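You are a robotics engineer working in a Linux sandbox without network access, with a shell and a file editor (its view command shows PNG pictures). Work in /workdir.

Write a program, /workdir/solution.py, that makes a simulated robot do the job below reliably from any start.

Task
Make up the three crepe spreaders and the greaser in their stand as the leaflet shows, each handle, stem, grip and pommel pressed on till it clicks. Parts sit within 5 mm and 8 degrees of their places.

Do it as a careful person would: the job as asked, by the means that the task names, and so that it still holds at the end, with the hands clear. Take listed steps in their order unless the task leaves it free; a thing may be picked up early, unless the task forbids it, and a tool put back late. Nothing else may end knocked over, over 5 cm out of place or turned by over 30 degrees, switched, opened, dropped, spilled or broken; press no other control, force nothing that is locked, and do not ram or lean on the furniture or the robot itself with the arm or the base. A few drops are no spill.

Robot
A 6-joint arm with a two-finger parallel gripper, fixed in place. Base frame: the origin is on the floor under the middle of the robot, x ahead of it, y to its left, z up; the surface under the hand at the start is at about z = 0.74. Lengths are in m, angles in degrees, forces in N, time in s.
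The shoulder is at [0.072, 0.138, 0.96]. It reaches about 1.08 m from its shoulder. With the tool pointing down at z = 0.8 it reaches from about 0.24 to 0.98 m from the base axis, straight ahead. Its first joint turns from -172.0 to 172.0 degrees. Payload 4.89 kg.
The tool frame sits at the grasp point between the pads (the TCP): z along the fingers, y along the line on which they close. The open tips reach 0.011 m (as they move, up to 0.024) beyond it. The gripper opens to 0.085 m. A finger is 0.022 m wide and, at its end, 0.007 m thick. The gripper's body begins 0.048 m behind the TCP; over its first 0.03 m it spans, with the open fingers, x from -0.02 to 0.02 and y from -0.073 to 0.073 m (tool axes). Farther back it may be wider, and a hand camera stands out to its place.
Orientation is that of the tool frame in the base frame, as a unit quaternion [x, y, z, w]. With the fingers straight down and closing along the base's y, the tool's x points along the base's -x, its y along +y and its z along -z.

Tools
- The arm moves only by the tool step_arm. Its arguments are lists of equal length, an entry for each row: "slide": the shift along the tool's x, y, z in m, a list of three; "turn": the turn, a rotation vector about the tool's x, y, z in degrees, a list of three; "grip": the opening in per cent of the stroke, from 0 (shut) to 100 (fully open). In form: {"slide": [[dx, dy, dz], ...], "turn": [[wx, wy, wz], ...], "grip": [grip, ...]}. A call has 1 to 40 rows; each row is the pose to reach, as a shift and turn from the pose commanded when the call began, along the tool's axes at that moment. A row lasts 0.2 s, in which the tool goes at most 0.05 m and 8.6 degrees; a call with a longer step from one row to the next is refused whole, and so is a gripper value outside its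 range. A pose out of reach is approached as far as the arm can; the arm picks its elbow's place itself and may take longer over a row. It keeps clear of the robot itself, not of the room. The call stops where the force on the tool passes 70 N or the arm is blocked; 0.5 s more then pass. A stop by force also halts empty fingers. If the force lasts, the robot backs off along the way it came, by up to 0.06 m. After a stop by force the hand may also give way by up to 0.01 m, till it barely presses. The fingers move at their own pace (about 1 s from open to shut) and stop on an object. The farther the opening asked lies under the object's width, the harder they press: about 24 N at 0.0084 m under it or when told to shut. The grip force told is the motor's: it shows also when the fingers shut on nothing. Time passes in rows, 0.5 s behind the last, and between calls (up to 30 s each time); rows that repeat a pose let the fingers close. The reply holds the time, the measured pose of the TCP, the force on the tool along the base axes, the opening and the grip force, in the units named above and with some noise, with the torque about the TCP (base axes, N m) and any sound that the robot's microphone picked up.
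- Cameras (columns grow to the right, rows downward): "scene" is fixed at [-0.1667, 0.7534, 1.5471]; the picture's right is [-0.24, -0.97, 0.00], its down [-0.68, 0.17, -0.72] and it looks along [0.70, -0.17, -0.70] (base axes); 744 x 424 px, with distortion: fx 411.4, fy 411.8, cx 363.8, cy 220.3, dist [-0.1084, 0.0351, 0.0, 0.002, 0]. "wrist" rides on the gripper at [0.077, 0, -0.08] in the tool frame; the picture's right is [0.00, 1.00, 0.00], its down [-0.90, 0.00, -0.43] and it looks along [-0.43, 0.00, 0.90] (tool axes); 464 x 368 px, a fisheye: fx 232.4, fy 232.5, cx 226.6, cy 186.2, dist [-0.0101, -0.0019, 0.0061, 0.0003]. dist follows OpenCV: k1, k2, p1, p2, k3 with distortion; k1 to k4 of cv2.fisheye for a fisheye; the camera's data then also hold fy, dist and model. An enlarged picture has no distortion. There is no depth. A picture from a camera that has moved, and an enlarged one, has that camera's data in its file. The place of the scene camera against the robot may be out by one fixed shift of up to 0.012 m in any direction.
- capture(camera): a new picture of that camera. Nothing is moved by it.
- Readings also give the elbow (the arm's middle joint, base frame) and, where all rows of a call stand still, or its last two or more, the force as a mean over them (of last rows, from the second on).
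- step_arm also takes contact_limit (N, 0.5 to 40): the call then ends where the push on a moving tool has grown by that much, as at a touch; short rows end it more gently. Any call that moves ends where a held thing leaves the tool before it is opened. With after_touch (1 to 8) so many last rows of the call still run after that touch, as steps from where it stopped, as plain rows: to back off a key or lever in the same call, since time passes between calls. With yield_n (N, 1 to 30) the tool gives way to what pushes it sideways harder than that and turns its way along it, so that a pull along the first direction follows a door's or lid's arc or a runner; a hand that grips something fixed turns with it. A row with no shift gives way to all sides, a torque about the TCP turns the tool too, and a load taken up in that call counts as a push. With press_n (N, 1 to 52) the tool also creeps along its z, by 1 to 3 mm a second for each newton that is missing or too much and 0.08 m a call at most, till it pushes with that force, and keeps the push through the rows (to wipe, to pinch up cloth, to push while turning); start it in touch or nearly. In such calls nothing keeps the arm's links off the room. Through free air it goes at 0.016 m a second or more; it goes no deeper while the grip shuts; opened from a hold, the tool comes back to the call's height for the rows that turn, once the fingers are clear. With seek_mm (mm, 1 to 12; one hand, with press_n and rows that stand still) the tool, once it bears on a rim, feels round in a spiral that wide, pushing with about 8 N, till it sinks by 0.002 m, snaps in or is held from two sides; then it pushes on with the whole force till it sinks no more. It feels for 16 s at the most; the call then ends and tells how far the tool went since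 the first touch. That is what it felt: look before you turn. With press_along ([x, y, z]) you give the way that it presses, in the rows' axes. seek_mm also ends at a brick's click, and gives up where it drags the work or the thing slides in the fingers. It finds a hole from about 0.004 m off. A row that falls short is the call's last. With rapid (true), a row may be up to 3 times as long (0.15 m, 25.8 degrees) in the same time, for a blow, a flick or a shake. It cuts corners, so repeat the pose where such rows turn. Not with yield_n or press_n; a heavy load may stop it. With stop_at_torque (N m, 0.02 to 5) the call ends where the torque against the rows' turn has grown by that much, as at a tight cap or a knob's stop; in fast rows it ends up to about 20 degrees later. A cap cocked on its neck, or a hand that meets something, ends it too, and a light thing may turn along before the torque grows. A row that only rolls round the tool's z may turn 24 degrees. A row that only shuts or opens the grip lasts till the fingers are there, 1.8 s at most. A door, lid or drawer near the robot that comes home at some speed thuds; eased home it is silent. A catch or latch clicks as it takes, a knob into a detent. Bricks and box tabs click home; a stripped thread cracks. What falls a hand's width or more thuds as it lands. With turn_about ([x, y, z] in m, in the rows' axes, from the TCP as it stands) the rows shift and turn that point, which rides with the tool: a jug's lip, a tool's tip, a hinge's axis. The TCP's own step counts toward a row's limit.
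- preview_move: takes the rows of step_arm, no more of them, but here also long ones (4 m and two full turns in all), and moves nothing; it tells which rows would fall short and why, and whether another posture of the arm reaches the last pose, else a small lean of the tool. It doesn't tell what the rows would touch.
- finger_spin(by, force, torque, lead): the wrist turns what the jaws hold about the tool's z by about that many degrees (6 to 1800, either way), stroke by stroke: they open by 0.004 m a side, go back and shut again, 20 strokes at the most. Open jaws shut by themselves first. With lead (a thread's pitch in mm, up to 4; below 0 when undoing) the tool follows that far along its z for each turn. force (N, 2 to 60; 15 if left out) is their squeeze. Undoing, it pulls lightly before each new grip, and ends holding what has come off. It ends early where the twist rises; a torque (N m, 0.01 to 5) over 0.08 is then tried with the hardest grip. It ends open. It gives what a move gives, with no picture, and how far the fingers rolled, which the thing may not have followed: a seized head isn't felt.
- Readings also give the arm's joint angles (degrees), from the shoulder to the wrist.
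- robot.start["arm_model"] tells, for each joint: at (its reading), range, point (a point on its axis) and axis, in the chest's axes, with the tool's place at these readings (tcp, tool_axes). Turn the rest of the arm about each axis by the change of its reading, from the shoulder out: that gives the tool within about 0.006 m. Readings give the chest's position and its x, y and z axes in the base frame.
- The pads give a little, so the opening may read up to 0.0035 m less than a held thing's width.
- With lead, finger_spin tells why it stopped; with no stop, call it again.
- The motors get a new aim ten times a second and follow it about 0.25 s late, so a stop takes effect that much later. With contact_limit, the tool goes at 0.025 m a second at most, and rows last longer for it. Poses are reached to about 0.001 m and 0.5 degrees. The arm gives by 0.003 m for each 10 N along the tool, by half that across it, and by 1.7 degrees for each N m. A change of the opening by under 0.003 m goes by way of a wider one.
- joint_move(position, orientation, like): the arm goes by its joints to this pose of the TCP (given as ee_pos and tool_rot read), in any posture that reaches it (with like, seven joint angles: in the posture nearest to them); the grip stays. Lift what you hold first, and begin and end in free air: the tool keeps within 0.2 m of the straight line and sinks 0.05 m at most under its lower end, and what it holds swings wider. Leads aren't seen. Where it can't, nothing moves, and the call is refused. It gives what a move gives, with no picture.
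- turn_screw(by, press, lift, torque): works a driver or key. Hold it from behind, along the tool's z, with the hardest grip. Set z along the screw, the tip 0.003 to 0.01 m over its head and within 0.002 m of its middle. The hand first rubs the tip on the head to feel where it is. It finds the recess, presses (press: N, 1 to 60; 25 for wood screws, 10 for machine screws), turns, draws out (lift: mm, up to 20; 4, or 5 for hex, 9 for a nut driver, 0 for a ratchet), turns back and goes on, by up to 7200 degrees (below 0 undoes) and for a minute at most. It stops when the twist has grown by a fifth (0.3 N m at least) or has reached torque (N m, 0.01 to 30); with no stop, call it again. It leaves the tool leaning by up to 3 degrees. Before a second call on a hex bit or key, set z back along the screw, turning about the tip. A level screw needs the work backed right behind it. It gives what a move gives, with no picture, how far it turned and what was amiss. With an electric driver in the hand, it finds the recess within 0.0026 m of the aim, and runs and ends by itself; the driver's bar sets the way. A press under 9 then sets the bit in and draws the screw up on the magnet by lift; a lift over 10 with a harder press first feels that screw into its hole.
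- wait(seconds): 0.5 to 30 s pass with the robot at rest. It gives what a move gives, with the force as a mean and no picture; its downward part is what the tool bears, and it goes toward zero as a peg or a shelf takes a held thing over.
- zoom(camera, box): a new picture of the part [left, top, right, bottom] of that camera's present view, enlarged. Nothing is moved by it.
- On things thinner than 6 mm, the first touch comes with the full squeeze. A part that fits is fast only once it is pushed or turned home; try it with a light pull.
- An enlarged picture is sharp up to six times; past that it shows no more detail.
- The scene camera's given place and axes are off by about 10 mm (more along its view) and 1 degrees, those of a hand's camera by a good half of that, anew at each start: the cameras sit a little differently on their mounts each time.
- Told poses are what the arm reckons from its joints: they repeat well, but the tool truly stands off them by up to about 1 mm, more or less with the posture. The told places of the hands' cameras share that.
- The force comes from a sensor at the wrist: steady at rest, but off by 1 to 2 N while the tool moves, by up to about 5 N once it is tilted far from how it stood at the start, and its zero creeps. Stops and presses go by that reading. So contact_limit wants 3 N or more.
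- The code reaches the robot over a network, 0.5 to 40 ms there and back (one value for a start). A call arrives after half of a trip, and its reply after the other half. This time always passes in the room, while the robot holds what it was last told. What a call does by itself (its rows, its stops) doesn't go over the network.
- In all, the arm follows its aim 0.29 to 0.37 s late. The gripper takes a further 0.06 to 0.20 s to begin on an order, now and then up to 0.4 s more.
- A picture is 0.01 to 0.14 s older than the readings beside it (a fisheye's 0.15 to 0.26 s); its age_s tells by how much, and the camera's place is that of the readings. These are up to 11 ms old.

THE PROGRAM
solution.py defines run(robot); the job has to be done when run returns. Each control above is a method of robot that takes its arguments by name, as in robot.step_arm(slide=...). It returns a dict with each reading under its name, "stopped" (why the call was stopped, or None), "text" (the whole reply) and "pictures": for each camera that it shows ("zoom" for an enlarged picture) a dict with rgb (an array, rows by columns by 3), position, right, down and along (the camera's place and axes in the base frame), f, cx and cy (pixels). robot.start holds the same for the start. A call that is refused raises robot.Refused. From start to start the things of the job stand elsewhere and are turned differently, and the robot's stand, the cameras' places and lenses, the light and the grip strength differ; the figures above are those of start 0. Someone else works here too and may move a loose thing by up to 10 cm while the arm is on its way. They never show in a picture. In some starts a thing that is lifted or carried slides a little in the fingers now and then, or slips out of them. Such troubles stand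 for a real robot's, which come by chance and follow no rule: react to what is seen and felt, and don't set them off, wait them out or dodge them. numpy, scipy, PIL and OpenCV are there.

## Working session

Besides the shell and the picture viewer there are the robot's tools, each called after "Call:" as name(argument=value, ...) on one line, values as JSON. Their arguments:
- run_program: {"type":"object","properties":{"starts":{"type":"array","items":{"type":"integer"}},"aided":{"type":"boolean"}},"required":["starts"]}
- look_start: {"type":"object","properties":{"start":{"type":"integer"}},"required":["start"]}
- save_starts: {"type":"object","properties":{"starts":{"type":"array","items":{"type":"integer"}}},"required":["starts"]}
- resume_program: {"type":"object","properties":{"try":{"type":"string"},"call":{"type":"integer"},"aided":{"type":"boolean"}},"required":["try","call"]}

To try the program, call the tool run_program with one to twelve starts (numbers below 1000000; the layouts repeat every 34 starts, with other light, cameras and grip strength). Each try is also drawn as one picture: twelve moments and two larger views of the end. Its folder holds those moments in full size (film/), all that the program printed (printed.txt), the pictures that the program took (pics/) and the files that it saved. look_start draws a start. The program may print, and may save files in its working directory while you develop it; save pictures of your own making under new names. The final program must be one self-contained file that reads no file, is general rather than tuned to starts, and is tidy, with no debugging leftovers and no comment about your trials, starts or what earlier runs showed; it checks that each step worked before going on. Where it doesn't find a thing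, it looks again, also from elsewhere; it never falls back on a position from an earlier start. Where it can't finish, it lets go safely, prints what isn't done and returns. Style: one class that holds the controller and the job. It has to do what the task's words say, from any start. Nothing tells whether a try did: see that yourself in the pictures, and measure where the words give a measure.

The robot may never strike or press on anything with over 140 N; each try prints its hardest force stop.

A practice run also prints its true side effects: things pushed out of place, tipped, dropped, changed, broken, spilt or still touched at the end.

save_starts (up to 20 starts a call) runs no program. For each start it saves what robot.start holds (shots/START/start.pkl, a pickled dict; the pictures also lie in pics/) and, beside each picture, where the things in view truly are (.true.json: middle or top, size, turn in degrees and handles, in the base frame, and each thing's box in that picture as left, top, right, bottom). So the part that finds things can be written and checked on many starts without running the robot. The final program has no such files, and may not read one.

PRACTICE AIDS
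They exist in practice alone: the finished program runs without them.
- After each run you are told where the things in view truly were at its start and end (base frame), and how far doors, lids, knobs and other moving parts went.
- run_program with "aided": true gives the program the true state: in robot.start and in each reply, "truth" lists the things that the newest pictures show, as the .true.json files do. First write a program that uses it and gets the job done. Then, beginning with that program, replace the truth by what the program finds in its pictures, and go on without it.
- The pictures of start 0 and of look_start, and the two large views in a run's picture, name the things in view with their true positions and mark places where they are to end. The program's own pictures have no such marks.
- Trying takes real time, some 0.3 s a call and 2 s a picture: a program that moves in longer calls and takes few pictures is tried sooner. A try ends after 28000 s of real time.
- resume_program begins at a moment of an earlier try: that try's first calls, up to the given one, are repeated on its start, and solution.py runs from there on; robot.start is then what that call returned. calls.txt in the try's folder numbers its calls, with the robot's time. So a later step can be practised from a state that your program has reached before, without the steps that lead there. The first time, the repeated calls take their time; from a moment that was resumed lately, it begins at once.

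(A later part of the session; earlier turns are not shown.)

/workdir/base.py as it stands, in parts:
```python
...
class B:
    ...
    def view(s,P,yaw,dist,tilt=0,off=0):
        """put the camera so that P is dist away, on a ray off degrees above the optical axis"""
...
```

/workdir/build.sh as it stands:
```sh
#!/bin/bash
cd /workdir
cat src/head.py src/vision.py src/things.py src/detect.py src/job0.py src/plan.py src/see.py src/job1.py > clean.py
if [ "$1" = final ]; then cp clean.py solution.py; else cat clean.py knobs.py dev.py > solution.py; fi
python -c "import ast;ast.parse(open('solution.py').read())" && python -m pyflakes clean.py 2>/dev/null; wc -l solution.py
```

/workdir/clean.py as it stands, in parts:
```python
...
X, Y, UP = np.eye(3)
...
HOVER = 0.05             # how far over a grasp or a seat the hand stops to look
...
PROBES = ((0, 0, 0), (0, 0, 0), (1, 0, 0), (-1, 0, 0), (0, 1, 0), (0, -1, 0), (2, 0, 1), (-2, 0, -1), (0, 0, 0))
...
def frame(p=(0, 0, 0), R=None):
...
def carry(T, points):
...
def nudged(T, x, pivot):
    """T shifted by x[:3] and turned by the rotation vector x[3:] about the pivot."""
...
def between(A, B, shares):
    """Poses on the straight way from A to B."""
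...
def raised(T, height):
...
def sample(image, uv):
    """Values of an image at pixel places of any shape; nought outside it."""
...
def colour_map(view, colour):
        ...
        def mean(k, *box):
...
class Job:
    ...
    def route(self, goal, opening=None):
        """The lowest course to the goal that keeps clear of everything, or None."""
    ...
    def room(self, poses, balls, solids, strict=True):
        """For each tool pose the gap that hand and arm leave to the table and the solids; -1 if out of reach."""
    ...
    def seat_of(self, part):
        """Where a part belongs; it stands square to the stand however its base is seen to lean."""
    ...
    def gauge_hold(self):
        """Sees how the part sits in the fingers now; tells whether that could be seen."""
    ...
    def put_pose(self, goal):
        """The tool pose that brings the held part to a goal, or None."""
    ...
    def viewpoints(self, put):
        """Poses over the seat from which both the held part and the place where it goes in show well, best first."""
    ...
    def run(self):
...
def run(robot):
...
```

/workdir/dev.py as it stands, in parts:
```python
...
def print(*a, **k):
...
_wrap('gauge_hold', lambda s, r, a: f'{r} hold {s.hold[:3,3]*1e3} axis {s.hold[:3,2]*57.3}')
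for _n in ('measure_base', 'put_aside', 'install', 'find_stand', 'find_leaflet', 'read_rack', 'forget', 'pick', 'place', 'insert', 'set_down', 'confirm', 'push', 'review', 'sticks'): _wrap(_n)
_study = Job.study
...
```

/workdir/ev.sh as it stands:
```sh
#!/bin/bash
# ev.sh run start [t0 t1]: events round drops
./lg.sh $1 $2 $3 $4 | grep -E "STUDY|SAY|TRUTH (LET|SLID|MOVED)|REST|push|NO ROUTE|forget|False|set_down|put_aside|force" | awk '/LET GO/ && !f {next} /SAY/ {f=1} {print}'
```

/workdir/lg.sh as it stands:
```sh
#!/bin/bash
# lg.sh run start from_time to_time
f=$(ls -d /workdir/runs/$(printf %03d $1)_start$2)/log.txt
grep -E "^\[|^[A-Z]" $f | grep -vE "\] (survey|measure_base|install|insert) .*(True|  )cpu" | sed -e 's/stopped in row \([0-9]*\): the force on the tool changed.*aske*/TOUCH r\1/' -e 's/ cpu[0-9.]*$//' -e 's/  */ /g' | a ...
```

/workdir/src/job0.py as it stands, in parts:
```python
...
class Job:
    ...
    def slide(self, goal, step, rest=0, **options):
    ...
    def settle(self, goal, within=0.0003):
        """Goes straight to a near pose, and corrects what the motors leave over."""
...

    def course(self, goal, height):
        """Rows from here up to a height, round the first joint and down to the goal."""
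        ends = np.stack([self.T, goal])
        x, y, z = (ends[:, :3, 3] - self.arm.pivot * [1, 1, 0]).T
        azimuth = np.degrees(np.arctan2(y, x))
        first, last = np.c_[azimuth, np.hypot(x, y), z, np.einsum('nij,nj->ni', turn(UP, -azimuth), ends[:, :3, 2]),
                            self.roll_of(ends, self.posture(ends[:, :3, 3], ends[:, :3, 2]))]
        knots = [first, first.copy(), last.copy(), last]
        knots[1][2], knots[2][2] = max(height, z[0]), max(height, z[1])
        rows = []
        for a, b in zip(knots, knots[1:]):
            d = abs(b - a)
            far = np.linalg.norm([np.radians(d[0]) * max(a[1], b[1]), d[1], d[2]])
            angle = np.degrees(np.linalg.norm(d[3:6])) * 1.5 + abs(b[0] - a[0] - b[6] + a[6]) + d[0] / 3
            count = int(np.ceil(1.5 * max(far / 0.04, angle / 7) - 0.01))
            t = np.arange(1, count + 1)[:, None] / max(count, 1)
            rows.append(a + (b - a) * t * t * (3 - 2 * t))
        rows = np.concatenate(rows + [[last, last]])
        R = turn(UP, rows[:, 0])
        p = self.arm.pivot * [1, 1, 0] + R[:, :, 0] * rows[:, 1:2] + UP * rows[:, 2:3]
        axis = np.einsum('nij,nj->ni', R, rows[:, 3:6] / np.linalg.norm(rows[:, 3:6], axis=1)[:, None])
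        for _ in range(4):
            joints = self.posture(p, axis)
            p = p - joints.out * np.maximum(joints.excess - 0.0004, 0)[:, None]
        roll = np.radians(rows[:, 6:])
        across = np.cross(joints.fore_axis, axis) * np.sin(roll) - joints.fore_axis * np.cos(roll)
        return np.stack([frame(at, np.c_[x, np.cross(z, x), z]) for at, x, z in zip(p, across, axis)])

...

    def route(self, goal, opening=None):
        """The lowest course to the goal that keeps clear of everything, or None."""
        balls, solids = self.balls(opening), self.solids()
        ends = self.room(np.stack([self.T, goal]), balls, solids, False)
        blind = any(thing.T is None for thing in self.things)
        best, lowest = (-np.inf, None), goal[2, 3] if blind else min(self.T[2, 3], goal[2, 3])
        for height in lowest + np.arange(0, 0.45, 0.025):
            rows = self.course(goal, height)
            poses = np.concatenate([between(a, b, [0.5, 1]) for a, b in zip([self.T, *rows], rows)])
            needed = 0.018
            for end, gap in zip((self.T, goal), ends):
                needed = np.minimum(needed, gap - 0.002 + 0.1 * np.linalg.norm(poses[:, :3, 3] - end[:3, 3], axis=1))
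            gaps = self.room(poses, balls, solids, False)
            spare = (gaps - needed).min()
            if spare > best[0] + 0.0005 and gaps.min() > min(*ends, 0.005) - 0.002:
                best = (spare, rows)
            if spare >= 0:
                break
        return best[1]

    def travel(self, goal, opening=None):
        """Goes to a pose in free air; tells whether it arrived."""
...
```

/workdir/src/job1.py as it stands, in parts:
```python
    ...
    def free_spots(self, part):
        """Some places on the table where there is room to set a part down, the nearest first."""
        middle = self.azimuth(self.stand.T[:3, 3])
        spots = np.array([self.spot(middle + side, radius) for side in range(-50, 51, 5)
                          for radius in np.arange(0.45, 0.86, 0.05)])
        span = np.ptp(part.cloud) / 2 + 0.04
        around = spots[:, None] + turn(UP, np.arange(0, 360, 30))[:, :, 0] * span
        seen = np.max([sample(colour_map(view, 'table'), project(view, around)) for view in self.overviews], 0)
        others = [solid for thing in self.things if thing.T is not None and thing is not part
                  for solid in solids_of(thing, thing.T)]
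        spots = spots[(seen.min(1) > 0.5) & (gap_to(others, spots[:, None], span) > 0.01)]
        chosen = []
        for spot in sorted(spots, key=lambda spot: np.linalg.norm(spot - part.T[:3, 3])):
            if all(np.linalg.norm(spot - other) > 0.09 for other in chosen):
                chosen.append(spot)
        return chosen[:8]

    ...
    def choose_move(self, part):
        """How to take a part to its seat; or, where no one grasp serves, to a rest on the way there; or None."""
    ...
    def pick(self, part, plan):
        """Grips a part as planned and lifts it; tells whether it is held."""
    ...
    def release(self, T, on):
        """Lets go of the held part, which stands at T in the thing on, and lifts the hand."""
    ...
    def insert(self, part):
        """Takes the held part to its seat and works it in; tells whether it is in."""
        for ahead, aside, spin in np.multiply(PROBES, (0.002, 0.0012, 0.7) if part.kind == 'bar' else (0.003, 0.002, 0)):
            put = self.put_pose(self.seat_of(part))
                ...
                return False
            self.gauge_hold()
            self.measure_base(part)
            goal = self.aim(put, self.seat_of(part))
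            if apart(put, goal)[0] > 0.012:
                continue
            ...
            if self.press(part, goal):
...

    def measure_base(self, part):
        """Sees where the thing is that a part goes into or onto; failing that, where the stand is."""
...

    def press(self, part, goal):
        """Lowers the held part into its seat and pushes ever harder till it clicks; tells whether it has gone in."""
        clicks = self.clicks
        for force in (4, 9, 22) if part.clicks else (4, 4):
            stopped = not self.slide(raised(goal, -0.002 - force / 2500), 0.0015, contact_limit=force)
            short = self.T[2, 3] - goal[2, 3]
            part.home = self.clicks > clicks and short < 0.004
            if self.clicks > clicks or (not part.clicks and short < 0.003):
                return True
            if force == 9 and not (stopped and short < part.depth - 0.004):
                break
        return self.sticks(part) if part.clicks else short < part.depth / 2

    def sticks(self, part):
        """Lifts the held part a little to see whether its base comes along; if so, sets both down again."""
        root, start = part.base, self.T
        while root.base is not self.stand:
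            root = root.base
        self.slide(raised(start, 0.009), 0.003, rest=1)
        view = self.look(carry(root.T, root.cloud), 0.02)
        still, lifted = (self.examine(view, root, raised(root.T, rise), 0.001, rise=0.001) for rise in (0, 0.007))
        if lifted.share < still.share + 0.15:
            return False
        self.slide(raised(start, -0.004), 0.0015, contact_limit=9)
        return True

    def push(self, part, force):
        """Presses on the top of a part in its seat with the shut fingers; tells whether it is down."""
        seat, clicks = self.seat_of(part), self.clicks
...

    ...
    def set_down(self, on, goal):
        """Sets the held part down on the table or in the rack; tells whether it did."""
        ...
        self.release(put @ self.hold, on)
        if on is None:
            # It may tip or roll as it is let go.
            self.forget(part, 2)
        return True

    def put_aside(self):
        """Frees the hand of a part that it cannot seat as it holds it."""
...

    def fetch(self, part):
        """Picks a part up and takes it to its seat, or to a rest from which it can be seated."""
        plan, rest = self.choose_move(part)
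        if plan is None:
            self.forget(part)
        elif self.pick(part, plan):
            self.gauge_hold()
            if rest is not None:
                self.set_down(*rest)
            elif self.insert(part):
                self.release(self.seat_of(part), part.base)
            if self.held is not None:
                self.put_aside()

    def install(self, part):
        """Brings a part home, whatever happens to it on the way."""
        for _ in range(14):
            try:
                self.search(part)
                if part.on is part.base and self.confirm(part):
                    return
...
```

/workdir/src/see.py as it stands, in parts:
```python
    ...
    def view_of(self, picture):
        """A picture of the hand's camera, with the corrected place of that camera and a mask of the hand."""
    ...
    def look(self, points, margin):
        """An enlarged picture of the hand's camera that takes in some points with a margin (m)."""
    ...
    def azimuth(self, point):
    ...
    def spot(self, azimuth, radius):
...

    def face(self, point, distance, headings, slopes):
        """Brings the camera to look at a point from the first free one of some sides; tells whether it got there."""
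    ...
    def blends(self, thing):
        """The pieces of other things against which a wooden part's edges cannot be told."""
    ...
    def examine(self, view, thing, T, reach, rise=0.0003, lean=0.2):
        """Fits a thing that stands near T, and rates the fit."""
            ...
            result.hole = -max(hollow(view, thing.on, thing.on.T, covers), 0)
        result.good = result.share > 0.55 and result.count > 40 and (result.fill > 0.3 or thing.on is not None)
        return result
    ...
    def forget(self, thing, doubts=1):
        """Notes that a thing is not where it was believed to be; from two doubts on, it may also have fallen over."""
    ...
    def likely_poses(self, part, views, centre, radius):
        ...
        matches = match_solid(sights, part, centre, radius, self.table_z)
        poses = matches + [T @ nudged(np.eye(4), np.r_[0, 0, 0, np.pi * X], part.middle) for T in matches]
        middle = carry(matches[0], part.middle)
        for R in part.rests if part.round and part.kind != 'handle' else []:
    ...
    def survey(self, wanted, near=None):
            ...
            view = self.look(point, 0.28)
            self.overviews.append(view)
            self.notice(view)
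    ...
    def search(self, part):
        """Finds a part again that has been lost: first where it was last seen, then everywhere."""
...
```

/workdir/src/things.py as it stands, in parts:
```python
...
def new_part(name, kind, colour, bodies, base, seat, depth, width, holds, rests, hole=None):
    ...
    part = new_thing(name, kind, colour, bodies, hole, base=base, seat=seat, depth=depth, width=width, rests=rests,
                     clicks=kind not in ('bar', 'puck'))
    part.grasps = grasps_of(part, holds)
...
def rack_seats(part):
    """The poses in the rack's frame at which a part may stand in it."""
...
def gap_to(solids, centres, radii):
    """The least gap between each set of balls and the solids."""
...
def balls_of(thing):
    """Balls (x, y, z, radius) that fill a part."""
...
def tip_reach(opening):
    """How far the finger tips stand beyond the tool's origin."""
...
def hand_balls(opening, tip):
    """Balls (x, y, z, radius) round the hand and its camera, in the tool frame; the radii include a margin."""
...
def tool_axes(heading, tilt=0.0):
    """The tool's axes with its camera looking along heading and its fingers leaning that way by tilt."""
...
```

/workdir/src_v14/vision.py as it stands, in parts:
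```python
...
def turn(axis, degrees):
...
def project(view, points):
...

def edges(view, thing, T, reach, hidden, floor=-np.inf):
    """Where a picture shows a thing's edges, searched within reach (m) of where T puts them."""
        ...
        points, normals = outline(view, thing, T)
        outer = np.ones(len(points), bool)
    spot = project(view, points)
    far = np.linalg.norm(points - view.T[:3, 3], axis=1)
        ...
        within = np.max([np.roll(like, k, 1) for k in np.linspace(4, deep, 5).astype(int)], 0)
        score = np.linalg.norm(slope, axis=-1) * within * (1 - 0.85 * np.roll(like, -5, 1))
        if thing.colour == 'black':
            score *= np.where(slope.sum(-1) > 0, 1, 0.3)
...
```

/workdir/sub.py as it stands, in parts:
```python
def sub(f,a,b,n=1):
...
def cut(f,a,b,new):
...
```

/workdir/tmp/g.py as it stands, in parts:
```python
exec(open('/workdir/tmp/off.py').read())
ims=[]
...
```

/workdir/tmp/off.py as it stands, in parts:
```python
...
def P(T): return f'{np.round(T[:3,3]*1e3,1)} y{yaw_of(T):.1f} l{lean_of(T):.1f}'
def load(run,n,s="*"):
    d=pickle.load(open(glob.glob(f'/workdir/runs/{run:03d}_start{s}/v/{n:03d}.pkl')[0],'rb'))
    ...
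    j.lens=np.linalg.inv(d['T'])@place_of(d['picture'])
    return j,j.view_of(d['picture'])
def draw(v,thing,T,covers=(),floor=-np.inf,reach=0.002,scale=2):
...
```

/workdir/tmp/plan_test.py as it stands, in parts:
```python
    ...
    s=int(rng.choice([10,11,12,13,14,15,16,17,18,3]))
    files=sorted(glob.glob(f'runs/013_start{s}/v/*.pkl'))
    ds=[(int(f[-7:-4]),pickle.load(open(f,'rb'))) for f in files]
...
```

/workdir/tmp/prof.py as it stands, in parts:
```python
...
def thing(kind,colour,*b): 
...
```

View /workdir/tmp/st0.jpg

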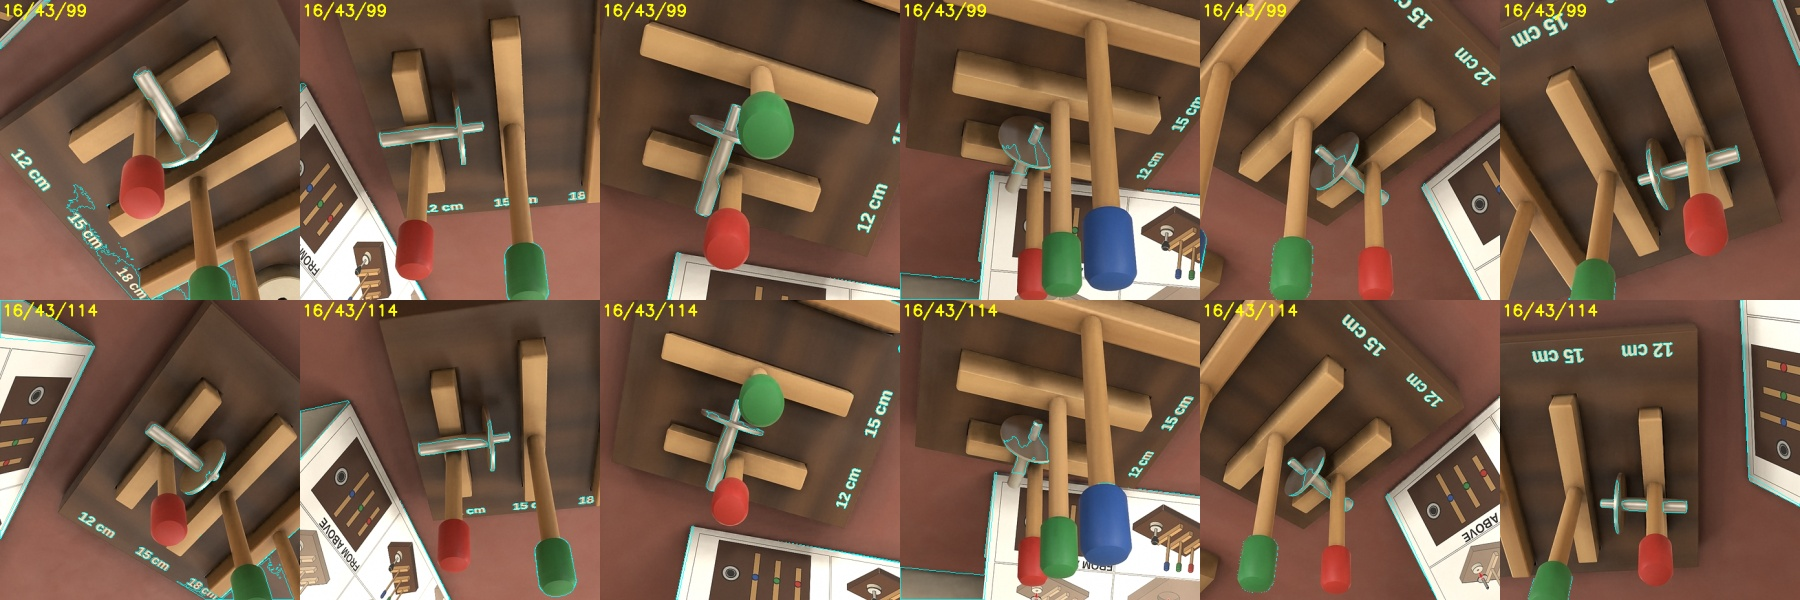

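```bash
cd /workdir && ./lg.sh 16 43 1060 1090; ./lg.sh 16 47 799 826;  ./lg.sh 16 50 486 600; ./ev.sh 16 48 | head; ./lg.sh 16 50 | grep -B12 -A3 "70 N\|passed" | tail -30
```

```text
[1061s c475] STUDY v143 greaser stem [478.07 615.54 798.78] up [0.99 0. 0.1 ] on None err [-0.93 -1.46 -1.22]
[1061s c475] survey 
[1061s c475] survey 
[1061s c475] choose_move greaser stem cost 16.9 w0.012 pick [503.2 634.7 824.4] y-142.7 l155.8 put [304.2 478.7 842.7] y-132.3 l120.0 
[1079s c476] TRUTH MOVED red grip [479. 633. 895.] [481. 628. 895.]
[1079s c478] v150 fit black pommel 0.00/0 [357.1 608.1 738.8] y0.0 l0.0 d[0. 0. 0.] a0.0 err[-110.92 269.08 -0.81]
[1079s c479] v151 fit greaser stem 0.44/301 [450.7 592.7 795. ] y-142.8 l84.2 d[ 1.91 -0.61 0.04] a0.1 err[-1.03 -1.07 -1.18]
[1079s c479] v151 fit greaser stem 0.44/301 [450.7 592.7 795.1] y-142.8 l84.2 d[ 1.91 -0.61 0.04] a0.1 err[-1.03 -1.07 -1.18]
[1079s c479] forget greaser stem 
[1079s c479] pick greaser stem False
[800s c406] STUDY v119 red grip [597.96 233.89 753.04] up [0.99 0. 0.1 ] on None err [-0.04 -0.11 2.04]
[800s c406] survey 
[800s c406] survey 
[800s c406] choose_move red grip cost 16.8 w0.023 pick [594.6 244.4 763.2] y-72.3 l163.4 put [449.8 358.1 907. ] y-152.7 l112.5 
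[819s c410] v126 fit red grip 0.91/211 [602.9 217.9 751.1] y-73.3 l84.1 d[ 0.19 0.02 -0.22] a1.1 err[ 0.16 -0.09 1.82]
[823s c412] [595.1 244.1 787. ] y-73.2 l163.3 F [0.1, -1.0, -0.7] w 0.0389 TOUCH r7 
[824s c413] forget red grip 
[824s c413] pick red grip False
[486s c247] STUDY v98 medium handle [636.48 224.8 845.71] up [0. 0. 1.] on None err [-0.52 -0.2 -1.29]
[486s c247] survey 
[486s c247] survey 
[486s c247] choose_move medium handle cost 0.5 w0.013 pick [636.5 224.8 918.2] y-169.6 l180.0 put [635.7 247.7 926.3] y-173.6 l180.0 
[497s c250] v105 fit medium handle 0.27/156 [637.5 224.3 771.2] y77.9 l0.2 d[ 1.03 -0.68 -0. ] a0.2 err[ 0.5 -0.88 -1.29]
[497s c250] v105 fit medium handle 0.22/169 [643. 225.2 771.2] y77.9 l0.1 d[6.6 0.19 0. ] a0.1 err[ 6.07 -0.01 -1.29]
[497s c250] forget medium handle 
[497s c250] pick medium handle False
[537s c263] STUDY v106 medium handle [636.63 224.84 845.71] up [ 0. 0. -1.] on None err [-0.37 -0.16 -1.29]
[537s c263] survey 
[537s c263] survey 
[537s c263] choose_move medium handle cost 17.5 w0.013 pick [648.7 208.6 798.3] y-53.4 l135.0 put [612.3 -25.3 766. ] y177.4 l135.0 REST None [-1. 0. 
[560s c265] TRUTH MOVED medium handle [637. 225. 847.] [562. 141. 770.]
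[560s c268] v114 fit medium handle 0.00/76 [636.6 224.8 920.2] y74.1 l180.0 d[0. 0. 0.] a0.0 err[74.63 83.84 75.71]
[560s c268] v114 fit medium handle 0.00/76 [636.6 224.8 920.2] y74.1 l180.0 d[0. 0. 0.] a0.0 err[74.63 83.84 75.71]
[560s c268] forget medium handle 
[560s c268] pick medium handle False
[593s c280] STUDY v115 medium handle [593.26 153. 781.82] up [ 0.95 -0. -0.33] on None err [31.26 12. 11.82]
[593s c280] survey 
[593s c280] survey 
[593s c280] choose_move medium handle cost 8.7 w0.013 pick [537.7 132.8 770.6] y20.0 l130.9 put [629.5 241.7 913.3] y-136.1 l120.0 
[167s c103] press short bar False off [-0.1 0.56 17.33]
[272s c171] TRUTH SLID short handle [-350.75 42.77 853.75]
[272s c171] forget short handle 
[272s c171] SAY The short handle slipped out of the fingers.
[280s c172] TRUTH LET GO short handle [1138. 423. 7.] [ 13. 13. 124.]
[298s c179] STUDY v62 short handle none
[338s c193] STUDY v68 short handle none
[380s c206] STUDY v73 short handle none
[425s c220] STUDY v80 short handle none
[468s c233] STUDY v86 short handle none
[868s c467] gauge_hold True hold [ 0.31 0.12 121.27] axis [ -0.09 0.01 -57.3 ]
[873s c469] TRUTH SLID short handle [ 75.4 -331.3 155.97]
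[873s c469] [681.3 168.7 933.9] y179.1 l179.6 F [-0.1, -0.2, 0.0] w 0.0 DEV DROP 
[873s c469] forget short handle 
[873s c469] SAY The short handle slipped out of the fingers.
[881s c470] TRUTH LET GO short handle [ 569. -231. 7.] [ 13. 13. 124.]
[881s c470] [ 790.9 94.3 1077.3] y-47.2 l157.8 F [-0.2, 0.7, -0.1] w 0.0851 thud, thud
[912s c482] STUDY v170 short handle [639.5 241.55 812.32] up [ 1. 0. -0.] on None err [ 70.5 472.55 805.32]
[912s c482] survey 
[912s c482] survey 
[912s c482] choose_move short handle cost 4.6 w0.013 pick [603.8 197.1 819.4] y-128.8 l135.0 put [688.3 199.1 897.9] y-173.6 l135.0 
[926s c484] TRUTH MOVED medium handle [640. 244. 872.] [649. 238. 874.]
[926s c484] [616. 204.1 959. ] y-150.2 l136.3 F [-0.5, 0.5, -2.2] w 0.0329 stopped in row 12: the force on the tool passed its limit at 76 N (the 
[928s c485] TRUTH MOVED medium bar [640. 243. 793.] [618. 260. 787.]
[928s c485] TRUTH MOVED medium handle [649. 238. 874.] [556. 304. 816.]
[928s c487] v177 fit rack 0.00/16 [645.5 307.7 739.2] y48.0 l0.0 d[0. 0. 0.] a0.0 err[-231.53 60.68 -0.79]
```

```bash
cd /workdir && cp -r src src_v16 && cat > tmp/heights.py <<'EOF'
exec(open('/workdir/tmp/off.py').read())
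import collections,re
res=collections.defaultdict(list)
for d in sorted(glob.glob('/workdir/runs/013_start*')):
    s=int(d.split('start')[1]); prev=None
    for f in sorted(glob.glob(d+'/v/*.pkl')):
        h=pickle.load(open(f,'rb'))['held']
        if h and h!=prev:
            j,v=load(13,int(f[-7:-4]),s); part=j.held
            put=j.put_pose(j.seat_of(part))
            if put is not None:
                t0=time.time(); goal=j.viewpoints(put)[0]; t1=time.time(); rows=j.route(goal)
                if rows is not None:
                    low=np.array([carry(T@j.hold,part.cloud)[:,2].min() for T in rows])-j.table_z
                    L=np.linalg.norm(np.diff(rows[:,:3,3],axis=0),axis=1); run=np.r_[0,np.cumsum(L)]
                    res[part.name].append((low.max(),np.interp(0.1,run,low),np.interp(0.2,run,low),run[-1],len(rows),time.time()-t1))
        prev=h
for k,v in res.items():
    v=np.array(v); print(k.ljust(14),'max',np.round(v[:,0]*100).astype(int),'mean at 10cm/20cm',np.round(v[:,1:3].mean(0)*100),'len %.2f rows %.0f cpu %.1f'%tuple(v[:,3:].mean(0)))
EOF
python tmp/heights.py
```

```text
long bar       max [8 8 7 8 8 7 8 8 7 7 7] mean at 10cm/20cm [7. 7.] len 0.40 rows 26 cpu 0.0
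medium bar     max [5 8 8 8 5 5 8 5 5 8 8] mean at 10cm/20cm [6. 6.] len 0.29 rows 19 cpu 0.0
short bar      max [8 8 8 8 7 7 8 7 7 7 8] mean at 10cm/20cm [7. 7.] len 0.30 rows 21 cpu 0.0
long handle    max [18 18 18 18 18 18 18 18 18 18  7] mean at 10cm/20cm [16. 17.] len 0.47 rows 22 cpu 0.0
medium handle  max [23 23 23  8 23 23  8 23 23 23  8] mean at 10cm/20cm [14. 19.] len 0.50 rows 23 cpu 0.0
short handle   max [23 21  8  8 23 21  7 23 21 23  8] mean at 10cm/20cm [14. 17.] len 0.62 rows 28 cpu 0.0
blue grip      max [25 23 25 25 23 26 23 23 25 25 23] mean at 10cm/20cm [12. 16.] len 0.40 rows 19 cpu 0.0
green grip     max [25 25 24 25 25 25 22 25 25 25 21] mean at 10cm/20cm [15. 22.] len 0.56 rows 28 cpu 0.1
red grip       max [25 21 21 21 25 23 18 23 25 22 22] mean at 10cm/20cm [15. 21.] len 0.54 rows 25 cpu 0.1
felt puck      max [ 8 12 15 15 25  7 25  7 25  8  8 12] mean at 10cm/20cm [11. 14.] len 0.45 rows 23 cpu 0.0
greaser stem   max [ 8  7  7  7  7 10 14 10 10  8  7] mean at 10cm/20cm [8. 8.] len 0.34 rows 17 cpu 0.0
black pommel   max [13 15 15 15 14 13 25 14 20 14 13] mean at 10cm/20cm [12. 15.] len 0.40 rows 20 cpu 0.0
```

```bash
cd /workdir && cat > tmp/gb.py <<'EOF'
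exec(open('/workdir/tmp/off.py').read())
import re,collections
kind=sys.argv[1]; out=[]
for d in sorted(glob.glob('/workdir/runs/0*_start*')):
    run,s=map(int,re.search(r'(\d+)_start(\d+)',d).groups())
    if run<12 or not os.path.exists(d+'/log.txt') if (os:=__import__('os')) else 0: continue
    L=open(d+'/log.txt').read().split('\n'); last=None; ns=[]
    for l in L:
        m=re.search(r' v(\d+) fit (.*?) \d\.\d\d/',l)
        if m: last=(int(m[1]),m[2])
        if 'gauge_hold' in l and last and last[1].endswith(kind): ns.append(last[0])
    if (run,s)==(16,44): ns=[n for n in ns if n<83]
    for n in sorted(set(ns))[:14]:
        j,v=load(run,n,s); part=j.held
        if part is None or not j.truth or part.name not in j.truth: continue
        tr=np.array(j.truth[part.name]['centre']); j.look=lambda *a: v
        e0=(carry(j.T@j.hold,part.middle)-tr)*1e3; ok=j.gauge_hold(); e1=(carry(j.T@j.hold,part.middle)-tr)*1e3
        out.append((run,s,n,ok,np.hypot(*e1[:2]),e1[2],e0[2]))
a=np.array(out,float); print(len(a),'ok',a[:,3].mean(),'median lat',np.median(a[:,4]),'z',np.median(a[:,5]),np.median(abs(a[:,5])),'n |z|>3',(abs(a[:,5])>3).sum(),'lat>2',(a[:,4]>2).sum())
print('; '.join('%d/%d/%d %d lat%.1f z%.1f(%.1f)'%tuple(r) for r in a if not r[3] or abs(r[5])>3 or r[4]>2.5))
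EOF
time python tmp/gb.py handle
```

```text
144 ok 0.9097222222222222 median lat 0.8238867458153574 z 0.2457052114703262 0.8492978913633431 n |z|>3 15 lat>2 12
14/40/63 0 lat0.5 z0.9(0.9); 14/40/68 0 lat0.9 z0.9(0.9); 15/43/65 1 lat0.3 z-7.7(-23.2); 15/48/61 1 lat2.9 z-9.4(0.3); 15/48/73 0 lat1.3 z-0.2(-0.2); 15/50/61 0 lat1.5 z0.8(0.8); 15/50/62 0 lat2.3 z-1.5(-1.5); 16/44/77 1 lat3.0 z4.3(6.6); 16/50/85 1 lat2.8 z-10.7(-0.9); 16/50/86 1 lat0.6 z-8.1(-10.5); 16/50/89 1 lat1.3 z-6.6(-19.4); 16/50/91 1 lat1.3 z-6.2(-6.7); 16/50/123 0 lat28.9 z11.2(11.2); 16/50/124 0 lat1.2 z-31.7(-31.7); 16/50/127 0 lat1.4 z-31.8(-31.8); 16/50/130 0 lat0.9 z-31.9(-31.9); 16/50/133 0 lat2.1 z-31.7(-31.7); 16/50/136 0 lat1.3 z-31.4(-31.4); 16/50/139 0 lat1.6 z-31.8(-31.8); 16/50/142 0 lat0.8 z-31.5(-31.5)
real	0m23.403s
user	0m23.145s
sys	0m0.200s
```

```bash
cd /workdir && cat sub.py && python - <<'EOF'
exec(open('sub.py').read())
sub('src/vision.py','''def edges(view, thing, T, reach, hidden, floor=-np.inf):''','''def brow(view, thing, T):
    """Points on the near edge of a handle's top, and their normals in the picture, which point across that top."""
    eye = carry(np.linalg.inv(T), view.T[:3, 3]) - UP * thing.height
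    count = 13 if eye[2] > 0.3 * np.linalg.norm(eye) else 0
    out = turn(UP, np.degrees(np.arctan2(eye[1], eye[0])) + np.linspace(-50, 50, 13))[:count, :, 0]
    points = carry(T, out * (thing.width / 2 - 0.0006) + UP * (thing.height - 0.0006))
    along = project(view, points + 1e-4 * np.cross(UP, out) @ T[:3, :3].T) - project(view, points)
    return points, along[:, ::-1] * [1, -1] / np.linalg.norm(along, axis=1)[:, None]


def edges(view, thing, T, reach, hidden, floor=-np.inf):''')
sub('src/vision.py','''        outer = np.ones(len(points), bool)
''','''        count = len(points)
        if thing.kind == 'handle':
            points, normals = (np.concatenate(pair) for pair in zip((points, normals), brow(view, thing, T)))
        outer = np.arange(len(points)) < count
''')
sub('src/vision.py','''        score = np.linalg.norm(slope, axis=-1) * within * (1 - 0.85 * np.roll(like, -5, 1))
''','''        beyond = np.roll(like, -5, 1)
        score = np.linalg.norm(slope, axis=-1) * within * np.where(outer[:, None], 1 - 0.85 * beyond, beyond)
''')
EOF
./build.sh; cat > tmp/t.py <<'EOF'
exec(open('/workdir/tmp/off.py').read())
ims=[]
for r,s,n in ((16,50,85),(16,50,86),(15,48,61),(16,44,77),(14,40,63),(15,50,61)):
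    j,v=load(r,n,s); p=j.held; j.look=lambda *a: v; j.gauge_hold(); T=j.T@j.hold
    pts,nn=brow(v,p,T); print(nn[6] if len(nn) else None)
    ims.append(cv2.resize(draw(v,p,T,j.blends(p),reach=0.001),(600,600)))
cv2.imwrite('tmp/m.jpg',np.vstack([np.hstack(ims[:3]),np.hstack(ims[3:])]))
EOF
python tmp/t.py; python tmp/gb.py handle
```

```text
def sub(f,a,b,n=1):
    s=open(f).read(); assert a in s,(f,a); open(f,'w').write(s.replace(a,b,n))
def cut(f,a,b,new):
    s=open(f).read(); i=s.index(a); k=s.index(b,i+1) if b else len(s); open(f,'w').write(s[:i]+new+s[k:])
1846 solution.py
[0.01 1.  ]
[0.01 1.  ]
[-0.01  1.  ]
[-0.02  1.  ]
[-0.04  1.  ]
None
144 ok 0.9166666666666666 median lat 1.0422576000074262 z 0.06840656064899253 1.0736889098554303 n |z|>3 17 lat>2 20
14/19/61 1 lat3.2 z-2.7(-0.2); 14/37/67 1 lat1.1 z-3.3(-0.9); 14/38/51 1 lat1.8 z-3.1(0.0); 14/40/58 1 lat3.6 z-1.2(0.9); 14/40/68 0 lat0.9 z0.9(0.9); 14/41/79 1 lat1.1 z-3.0(-1.1); 15/43/51 1 lat0.9 z-3.7(-0.7); 15/45/67 1 lat1.8 z-3.2(-1.0); 15/45/72 1 lat3.2 z-1.5(-0.5); 15/48/73 0 lat1.3 z-0.2(-0.2); 15/50/61 0 lat1.5 z0.8(0.8); 15/50/62 0 lat2.3 z-1.5(-1.5); 16/43/51 1 lat1.1 z-4.1(-1.3); 16/43/56 1 lat0.9 z-4.1(-1.7); 16/44/77 1 lat3.0 z4.3(6.6); 16/48/51 1 lat3.2 z-1.6(0.6); 16/50/91 1 lat2.9 z4.1(-6.7); 16/50/123 0 lat28.9 z11.2(11.2); 16/50/124 0 lat1.2 z-31.7(-31.7); 16/50/127 0 lat1.4 z-31.8(-31.8); 16/50/130 0 lat0.9 z-31.9(-31.9); 16/50/133 0 lat2.1 z-31.7(-31.7); 16/50/136 0 lat1.3 z-31.4(-31.4); 16/50/139 0 lat1.6 z-31.8(-31.8); 16/50/142 0 lat0.8 z-31.5(-31.5)
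```

View /workdir/tmp/m.jpg

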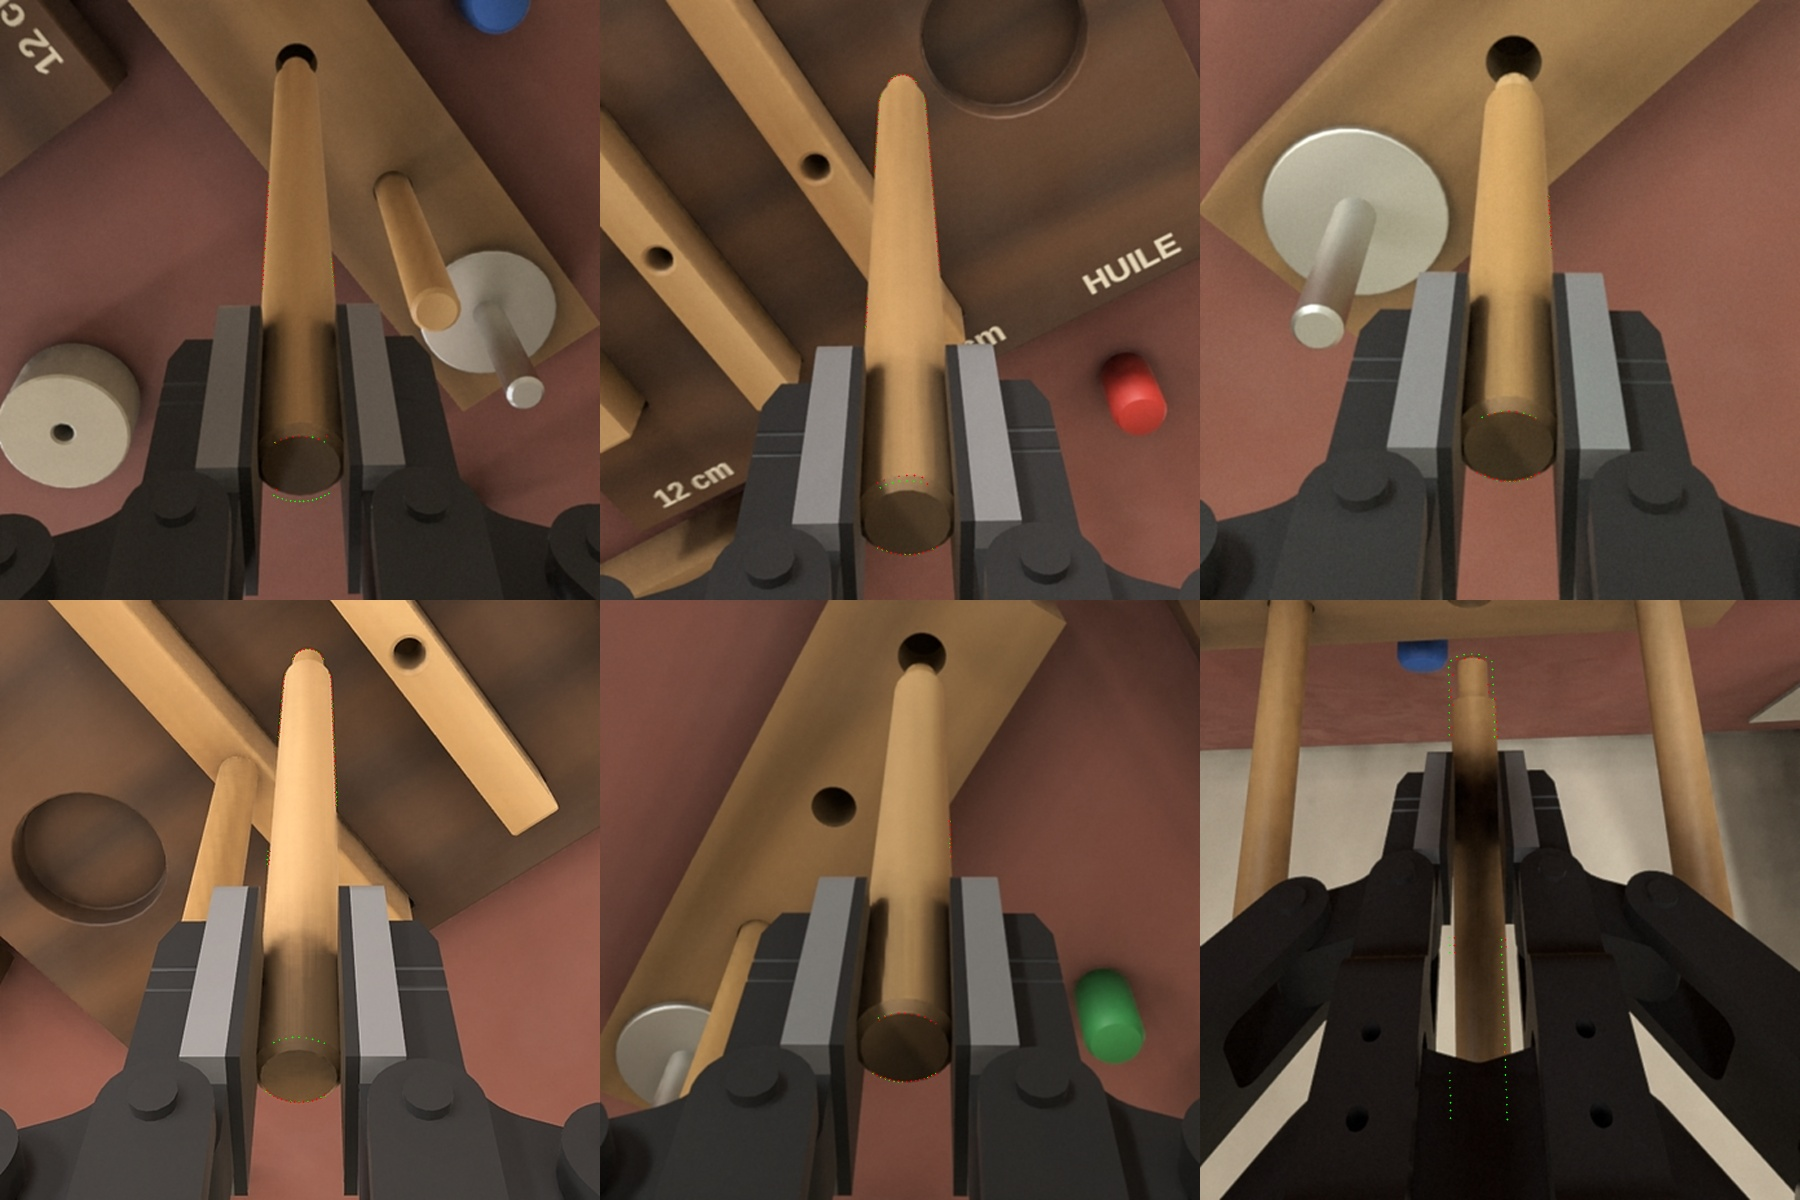

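```bash
cd /workdir && python - <<'EOF'
exec(open('sub.py').read())
sub('src/vision.py','out * (thing.width / 2 - 0.0006) + UP * (thing.height - 0.0006))','out * 0.0053 + UP * thing.height)')
EOF
./build.sh; python tmp/gb.py handle
```

```text
1846 solution.py
144 ok 0.9166666666666666 median lat 0.8450256698289216 z 0.05928165604268676 0.6480014582902482 n |z|>3 9 lat>2 8
15/47/71 0 lat1.3 z-18.6(-18.6); 15/48/73 0 lat1.3 z-0.2(-0.2); 15/50/61 0 lat1.5 z0.8(0.8); 15/50/62 0 lat2.3 z-1.5(-1.5); 16/50/123 0 lat28.9 z11.2(11.2); 16/50/124 0 lat1.2 z-31.7(-31.7); 16/50/127 0 lat1.4 z-31.8(-31.8); 16/50/130 0 lat0.9 z-31.9(-31.9); 16/50/133 0 lat2.1 z-31.7(-31.7); 16/50/136 0 lat1.3 z-31.4(-31.4); 16/50/139 0 lat1.6 z-31.8(-31.8); 16/50/142 0 lat0.8 z-31.5(-31.5)
```

```bash
cd /workdir && python - <<'EOF'
exec(open('sub.py').read())
# ---- routes
sub('src/job0.py','''    def course(self, goal, height):
        """Rows from here up to a height, round the first joint and down to the goal."""
''','''    def course(self, goal, height, detour=None):
        """Rows from here up to a height, round the first joint or by a detour, and down to the goal."""
''')
sub('src/job0.py','''        rows = []
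        for a, b in zip(knots, knots[1:]):
''','''        if detour is not None:
            knots.insert(2, first + (last - first) * detour.share)
            knots[2][:3] = self.azimuth(detour.point), detour.radius, knots[1][2]
        rows, pace = [], 0.04 if self.held is None else 0.025
        for a, b in zip(knots, knots[1:]):
''')
sub('src/job0.py','max(far / 0.04, angle / 7)','max(far / pace, angle / 7)')
sub('src/job0.py','''    def route(self, goal, opening=None):''','''    def detours(self, goal):
        """Points over the open table by which a held part can go round things and stay low, the nearest first."""
        start, way = self.T[:3, 3], (goal[:3, 3] - self.T[:3, 3]) * [1, 1, 0]
        if self.held is None or np.linalg.norm(way) < 0.12:
            return []
        aside, detours = np.cross(UP, way) / np.linalg.norm(way), []
        for off, share in product((0, 0.06, -0.06, 0.12, -0.12, 0.18, -0.18), (0.5, 0.75, 0.25, 1.0, 0.0)):
            point = start + way * share + aside * off
            radius = np.linalg.norm((point - self.arm.pivot)[:2])
            if radius > 0.4 and self.open_table(point, 0.08) > 0.5:
                detours.append(NS(point=point, share=share, radius=radius))
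        return detours

    def route(self, goal, opening=None):''')
sub('src/job0.py','''        for height in lowest + np.arange(0, 0.45, 0.025):
            rows = self.course(goal, height)
''','''        for height, detour in product(lowest + np.arange(0, 0.45, 0.025), [None] + self.detours(goal)):
            rows = self.course(goal, height, detour)
''')
sub('src/see.py','''    def face(self, point,''','''    def open_table(self, point, radius):
        """The share of a ring round a point that has been seen as table top."""
        ring = np.r_[point[:2], self.table_z] + turn(UP, np.arange(0, 360, 30))[:, :, 0] * radius
        return np.any([sample(top, project(view, ring)) > 0.5 for view, top in self.overviews], 0).mean()

    def face(self, point,''')
sub('src/see.py','self.overviews.append(view)',"self.overviews.append((view, colour_map(view, 'table')))")
cut('src/job1.py','        spots = np.array([self.spot(middle + side','        chosen = []','''        span, others = np.ptp(part.cloud) / 2 + 0.04, self.solids({part.name: None})
        spots = [self.spot(middle + side, radius) for side in range(-50, 51, 5) for radius in np.arange(0.45, 0.86, 0.05)]
        spots = [spot for spot in spots if self.open_table(spot, span) == 1 and gap_to(others, spot[None], span) > 0.01]
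''')
# ---- press
cut('src/job1.py','    def press(self','    def push(self','''    def press(self, part, goal):
        """Lowers the held part into its seat and pushes ever harder till it clicks; tells whether it has gone in."""
        clicks, shorts = self.clicks, []
        for force in (4, 9, 22) if part.clicks else (4, 4):
            stopped = not self.slide(raised(goal, -0.002 - force / 2500), 0.0015, contact_limit=force)
            shorts.append(self.T[2, 3] - goal[2, 3])
            part.home = self.clicks > clicks and shorts[-1] < 0.004
            if self.clicks > clicks or (not part.clicks and shorts[-1] < 0.003):
                return True
            # A part that has entered sinks as the push grows; one that bears on a rim does not.
            if force == 9 and not (stopped and shorts[0] - shorts[1] > 0.0025):
                return self.sticks(part)
        return part.clicks or shorts[-1] < part.depth / 2

    def sticks(self, part):
        """Lifts the held part a little to see whether its base comes along; if so, sets both down again."""
        root, start = part.base, self.T
        while root.base is not self.stand:
            root = root.base
        self.settle(raised(start, 0.009), 0.001)
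        view = self.look(carry(root.T, root.cloud), 0.02)
        still, lifted = (self.examine(view, root, raised(root.T, rise), 0.001, rise=0.001) for rise in (0, 0.007))
        if lifted.share < still.share + 0.15:
            return False
        self.slide(raised(start, -0.004), 0.0015, contact_limit=9)
        return True

''')
sub('src/job1.py','''        for ahead, aside, spin in np.multiply(PROBES''','''        unseen = 0
        for ahead, aside, spin in np.multiply(PROBES''')
sub('src/job1.py','''            self.gauge_hold()
            self.measure_base(part)
''','''            unseen += not self.gauge_hold()
            if unseen > 3:
                return False
            self.measure_base(part)
''')
sub('src/job1.py','''        if on is None:
            # It may tip or roll as it is let go.
            self.forget(part, 2)
''','''        # It may tip or roll as it is let go.
        self.forget(part, 2)
''')
# ---- shove
sub('src/job1.py','''    def fetch(self, part):''','''    def ways_out(self, part):
        """Shifts along what a part lies on that would bring it clear of the things round it, the shortest first."""
        load, cloud = balls_of(part), carry(part.T, part.cloud)
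        centres, radii, middle = carry(part.T, load[:, :3]), load[:, 3], carry(part.T, part.middle)
        walls = [(T, half, radius) for T, half, radius in self.solids({part.name: None})
                 if T[2, 3] + abs(T[2, :3]) @ half > cloud[:, 2].min() + 0.005]
        least = min(gap_to(walls, centres, radii), 0) - 0.003
        axis = part.T[:3, 2 if part.round else 0]
        headings = np.degrees(np.arctan2(axis[1], axis[0])) + np.array(sorted(range(0, 360, 15), key=lambda a: a % 180))
        for far, heading in product((0.04, 0.07, 0.1, 0.14, 0.18), headings):
            shift = turn(UP, heading)[:, 0] * far
            path = centres + np.linspace(0, 1, 12)[:, None, None] * shift
            if (gap_to(walls, path, radii).min() > least and self.open_table(middle + shift, 0.06) > 0.4
                    and np.median(gap_to(walls, path[-1, :, None], radii[:, None])) > 0.025):
                yield shift

    def shove(self, part):
        """Pushes a part that is hemmed in into the open with the shut fingers; tells whether there was a way to."""
        cloud, middle = carry(part.T, part.cloud), carry(part.T, part.middle)
        balls, solids, others = hand_balls(0, tip_reach(0)), self.solids(), self.solids({part.name: None})
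        for shift in self.ways_out(part):
            way = shift / np.linalg.norm(shift)
            behind = middle + way * (((cloud - middle) @ way).min() - 0.02)
            behind[2] = max(middle[2] - 0.008, cloud[:, 2].min() + 0.004)
            heading = np.degrees(np.arctan2(way[1], way[0]))
            for tilt, side, off in product((0, 20, -20), (90, -90, 0, 180), (0, 0.008, -0.008)):
                start = frame(behind + np.cross(UP, way) * off, tool_axes(heading + side, tilt))
                start = raised(start @ frame([0, 0, -tip_reach(0)]), abs(tilt) / 4000)
                end = frame(shift + way * 0.012) @ start
                down = np.stack(between(raised(start, HOVER), start, np.linspace(0, 1, 5)))
                along = np.stack(between(start, end, np.linspace(0, 1, 12)) + [raised(end, HOVER)])
                if (min(self.room(down, balls, solids).min(), self.room(along, balls, others).min()) > 0
                        and self.travel(down[0], 0.0)):
                    if self.slide(start, 0.005, contact_limit=4):
                        self.slide(end, 0.003, contact_limit=6)
                    self.slide(raised(frame(-way * 0.004) @ self.T, HOVER), 0.01)
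                    self.forget(part, 2)
                    return True
        return False

    def fetch(self, part):''')
cut('src/job1.py','    def fetch(self','    def install(self','''    def fetch(self, part):
        """Picks a part up and takes it to its seat, or to a rest from which it can be seated."""
        plan, rest = self.choose_move(part)
        if part.on is None and (self.daring > 0.002 or part.misses > 1) and self.shove(part):
            part.misses = 0
        elif plan is None:
            self.forget(part)
        elif not self.pick(part, plan):
            part.misses += 1
        else:
            part.misses = 0
            self.gauge_hold()
            if rest is not None:
                self.set_down(*rest)
            elif self.insert(part):
                self.release(self.seat_of(part), part.base)
            if self.held is not None:
                self.put_aside()

''')
sub('src/things.py',"clicks=kind not in ('bar', 'puck'))","clicks=kind not in ('bar', 'puck'), misses=0)")
sub('src/see.py','''        poses = matches + [T @ nudged(np.eye(4), np.r_[0, 0, 0, np.pi * X], part.middle) for T in matches]
''','''        poses = [T @ nudged(np.eye(4), np.r_[UP * shift, X * flip], part.middle) for T in matches for flip in (0, np.pi)
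                 for shift in ((0, -0.012, 0.012) if rack_seats(part) else (0,))]
''')
sub('src/see.py','''        result.good = result.share > 0.55 and''','''        least = 0.4 if thing.colour == 'steel' and thing.on is None else 0.55
        result.good = result.share > least and''')
sub('dev.py',"'review', 'sticks')","'review', 'sticks', 'shove')")
sub('tmp/off.py',"    return j,j.view_of(d['picture'])","""    if ov:
        for f in sorted(glob.glob(glob.glob(f'/workdir/runs/{run:03d}_start{s}')[0]+'/v/*.pkl'))[9:45]:
            e=pickle.load(open(f,'rb'))
            if e['picture']['f']<420 and e['held'] is None and not any(t[2] for t in e['things'].values()):
                w=j.view_of(e['picture']); j.overviews.append((w,colour_map(w,'table')))
    return j,j.view_of(d['picture'])""")
sub('tmp/off.py','def load(run,n,s="*"):','def load(run,n,s="*",ov=False):')
sub('tmp/heights.py','int(f[-7:-4]),s)','int(f[-7:-4]),s,True)')
EOF
./build.sh; python tmp/heights.py; python tmp/st.py "016_start4(3/v/study(099|105|114|152)|4)" | cut -c1-170
```

```text
1912 solution.py
long bar       max [8 8 7 7 7 7 8 8 7 7 7] mean at 10cm/20cm [6. 6.] len 0.42 rows 32 cpu 0.2
medium bar     max [5 8 8 5 5 5 8 5 5 8 5] mean at 10cm/20cm [6. 6.] len 0.31 rows 25 cpu 0.1
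short bar      max [8 8 7 7 7 7 8 7 7 7 7] mean at 10cm/20cm [6. 6.] len 0.34 rows 25 cpu 0.1
long handle    max [7 7 7 7 7 7 8 7 7 7 7] mean at 10cm/20cm [6. 7.] len 0.31 rows 23 cpu 0.1
medium handle  max [7 8 8 7 7 8 7 8 8 7 7] mean at 10cm/20cm [7. 7.] len 0.39 rows 28 cpu 0.2
short handle   max [8 7 7 7 8 8 7 8 8 8 7] mean at 10cm/20cm [7. 7.] len 0.49 rows 35 cpu 0.3
blue grip      max [25 23 25 25 23 26 23 23 25 25 23] mean at 10cm/20cm [ 9. 12.] len 0.46 rows 32 cpu 0.1
green grip     max [22 24 24 21 24 22 22 22 22 24 21] mean at 10cm/20cm [ 9. 10.] len 0.59 rows 41 cpu 0.6
red grip       max [18 21 21 21 20 20 18 20 18 20 21] mean at 10cm/20cm [ 9. 11.] len 0.55 rows 39 cpu 0.5
felt puck      max [ 8  7  5  7  7  7 12  7  8  8  8  7] mean at 10cm/20cm [7. 7.] len 0.38 rows 29 cpu 0.2
greaser stem   max [ 8  7  7  7  7 10 10 10 10  8  7] mean at 10cm/20cm [7. 8.] len 0.34 rows 24 cpu 0.0
black pommel   max [13 13 14 14 14 13 17 14 14 14 13] mean at 10cm/20cm [8. 9.] len 0.41 rows 30 cpu 0.3
16 43 99 6 greaser stem near 0.03 err [-0.66 -1.19 -1.28] up [ 1.  -0.   0.1] lean 84 on None true tilt 84 12.7s
16 43 105 6 greaser stem near 0.04 err [-0.82 -1.03 -1.25] up [0.99 0.   0.1 ] lean 84 on None true tilt 84 9.4s
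16 43 114 6 greaser stem near 0.03 err [-0.85 -1.16 -1.27] up [ 1.  -0.   0.1] lean 84 on None true tilt 84 12.6s
16 43 152 6 greaser stem near 0.00 err [-0.64 -1.2  -0.92] up [ 0.99 -0.    0.12] lean 83 on None true tilt 83 10.7s
16 44 32 6 long bar near 0.16 err [-0.15  2.32 -0.6 ] up [0. 0. 1.] lean 0 on None true tilt 0 3.1s
16 44 42 6 long bar near 0.05 err [-0.08  1.38 -0.6 ] up [-0.  0.  1.] lean 0 on None true tilt 0 3.7s
16 44 83 6 short handle near 0.10 err [-0.33  1.56 -0.1 ] up [1. 0. 0.] lean 90 on None true tilt 90 4.7s
```

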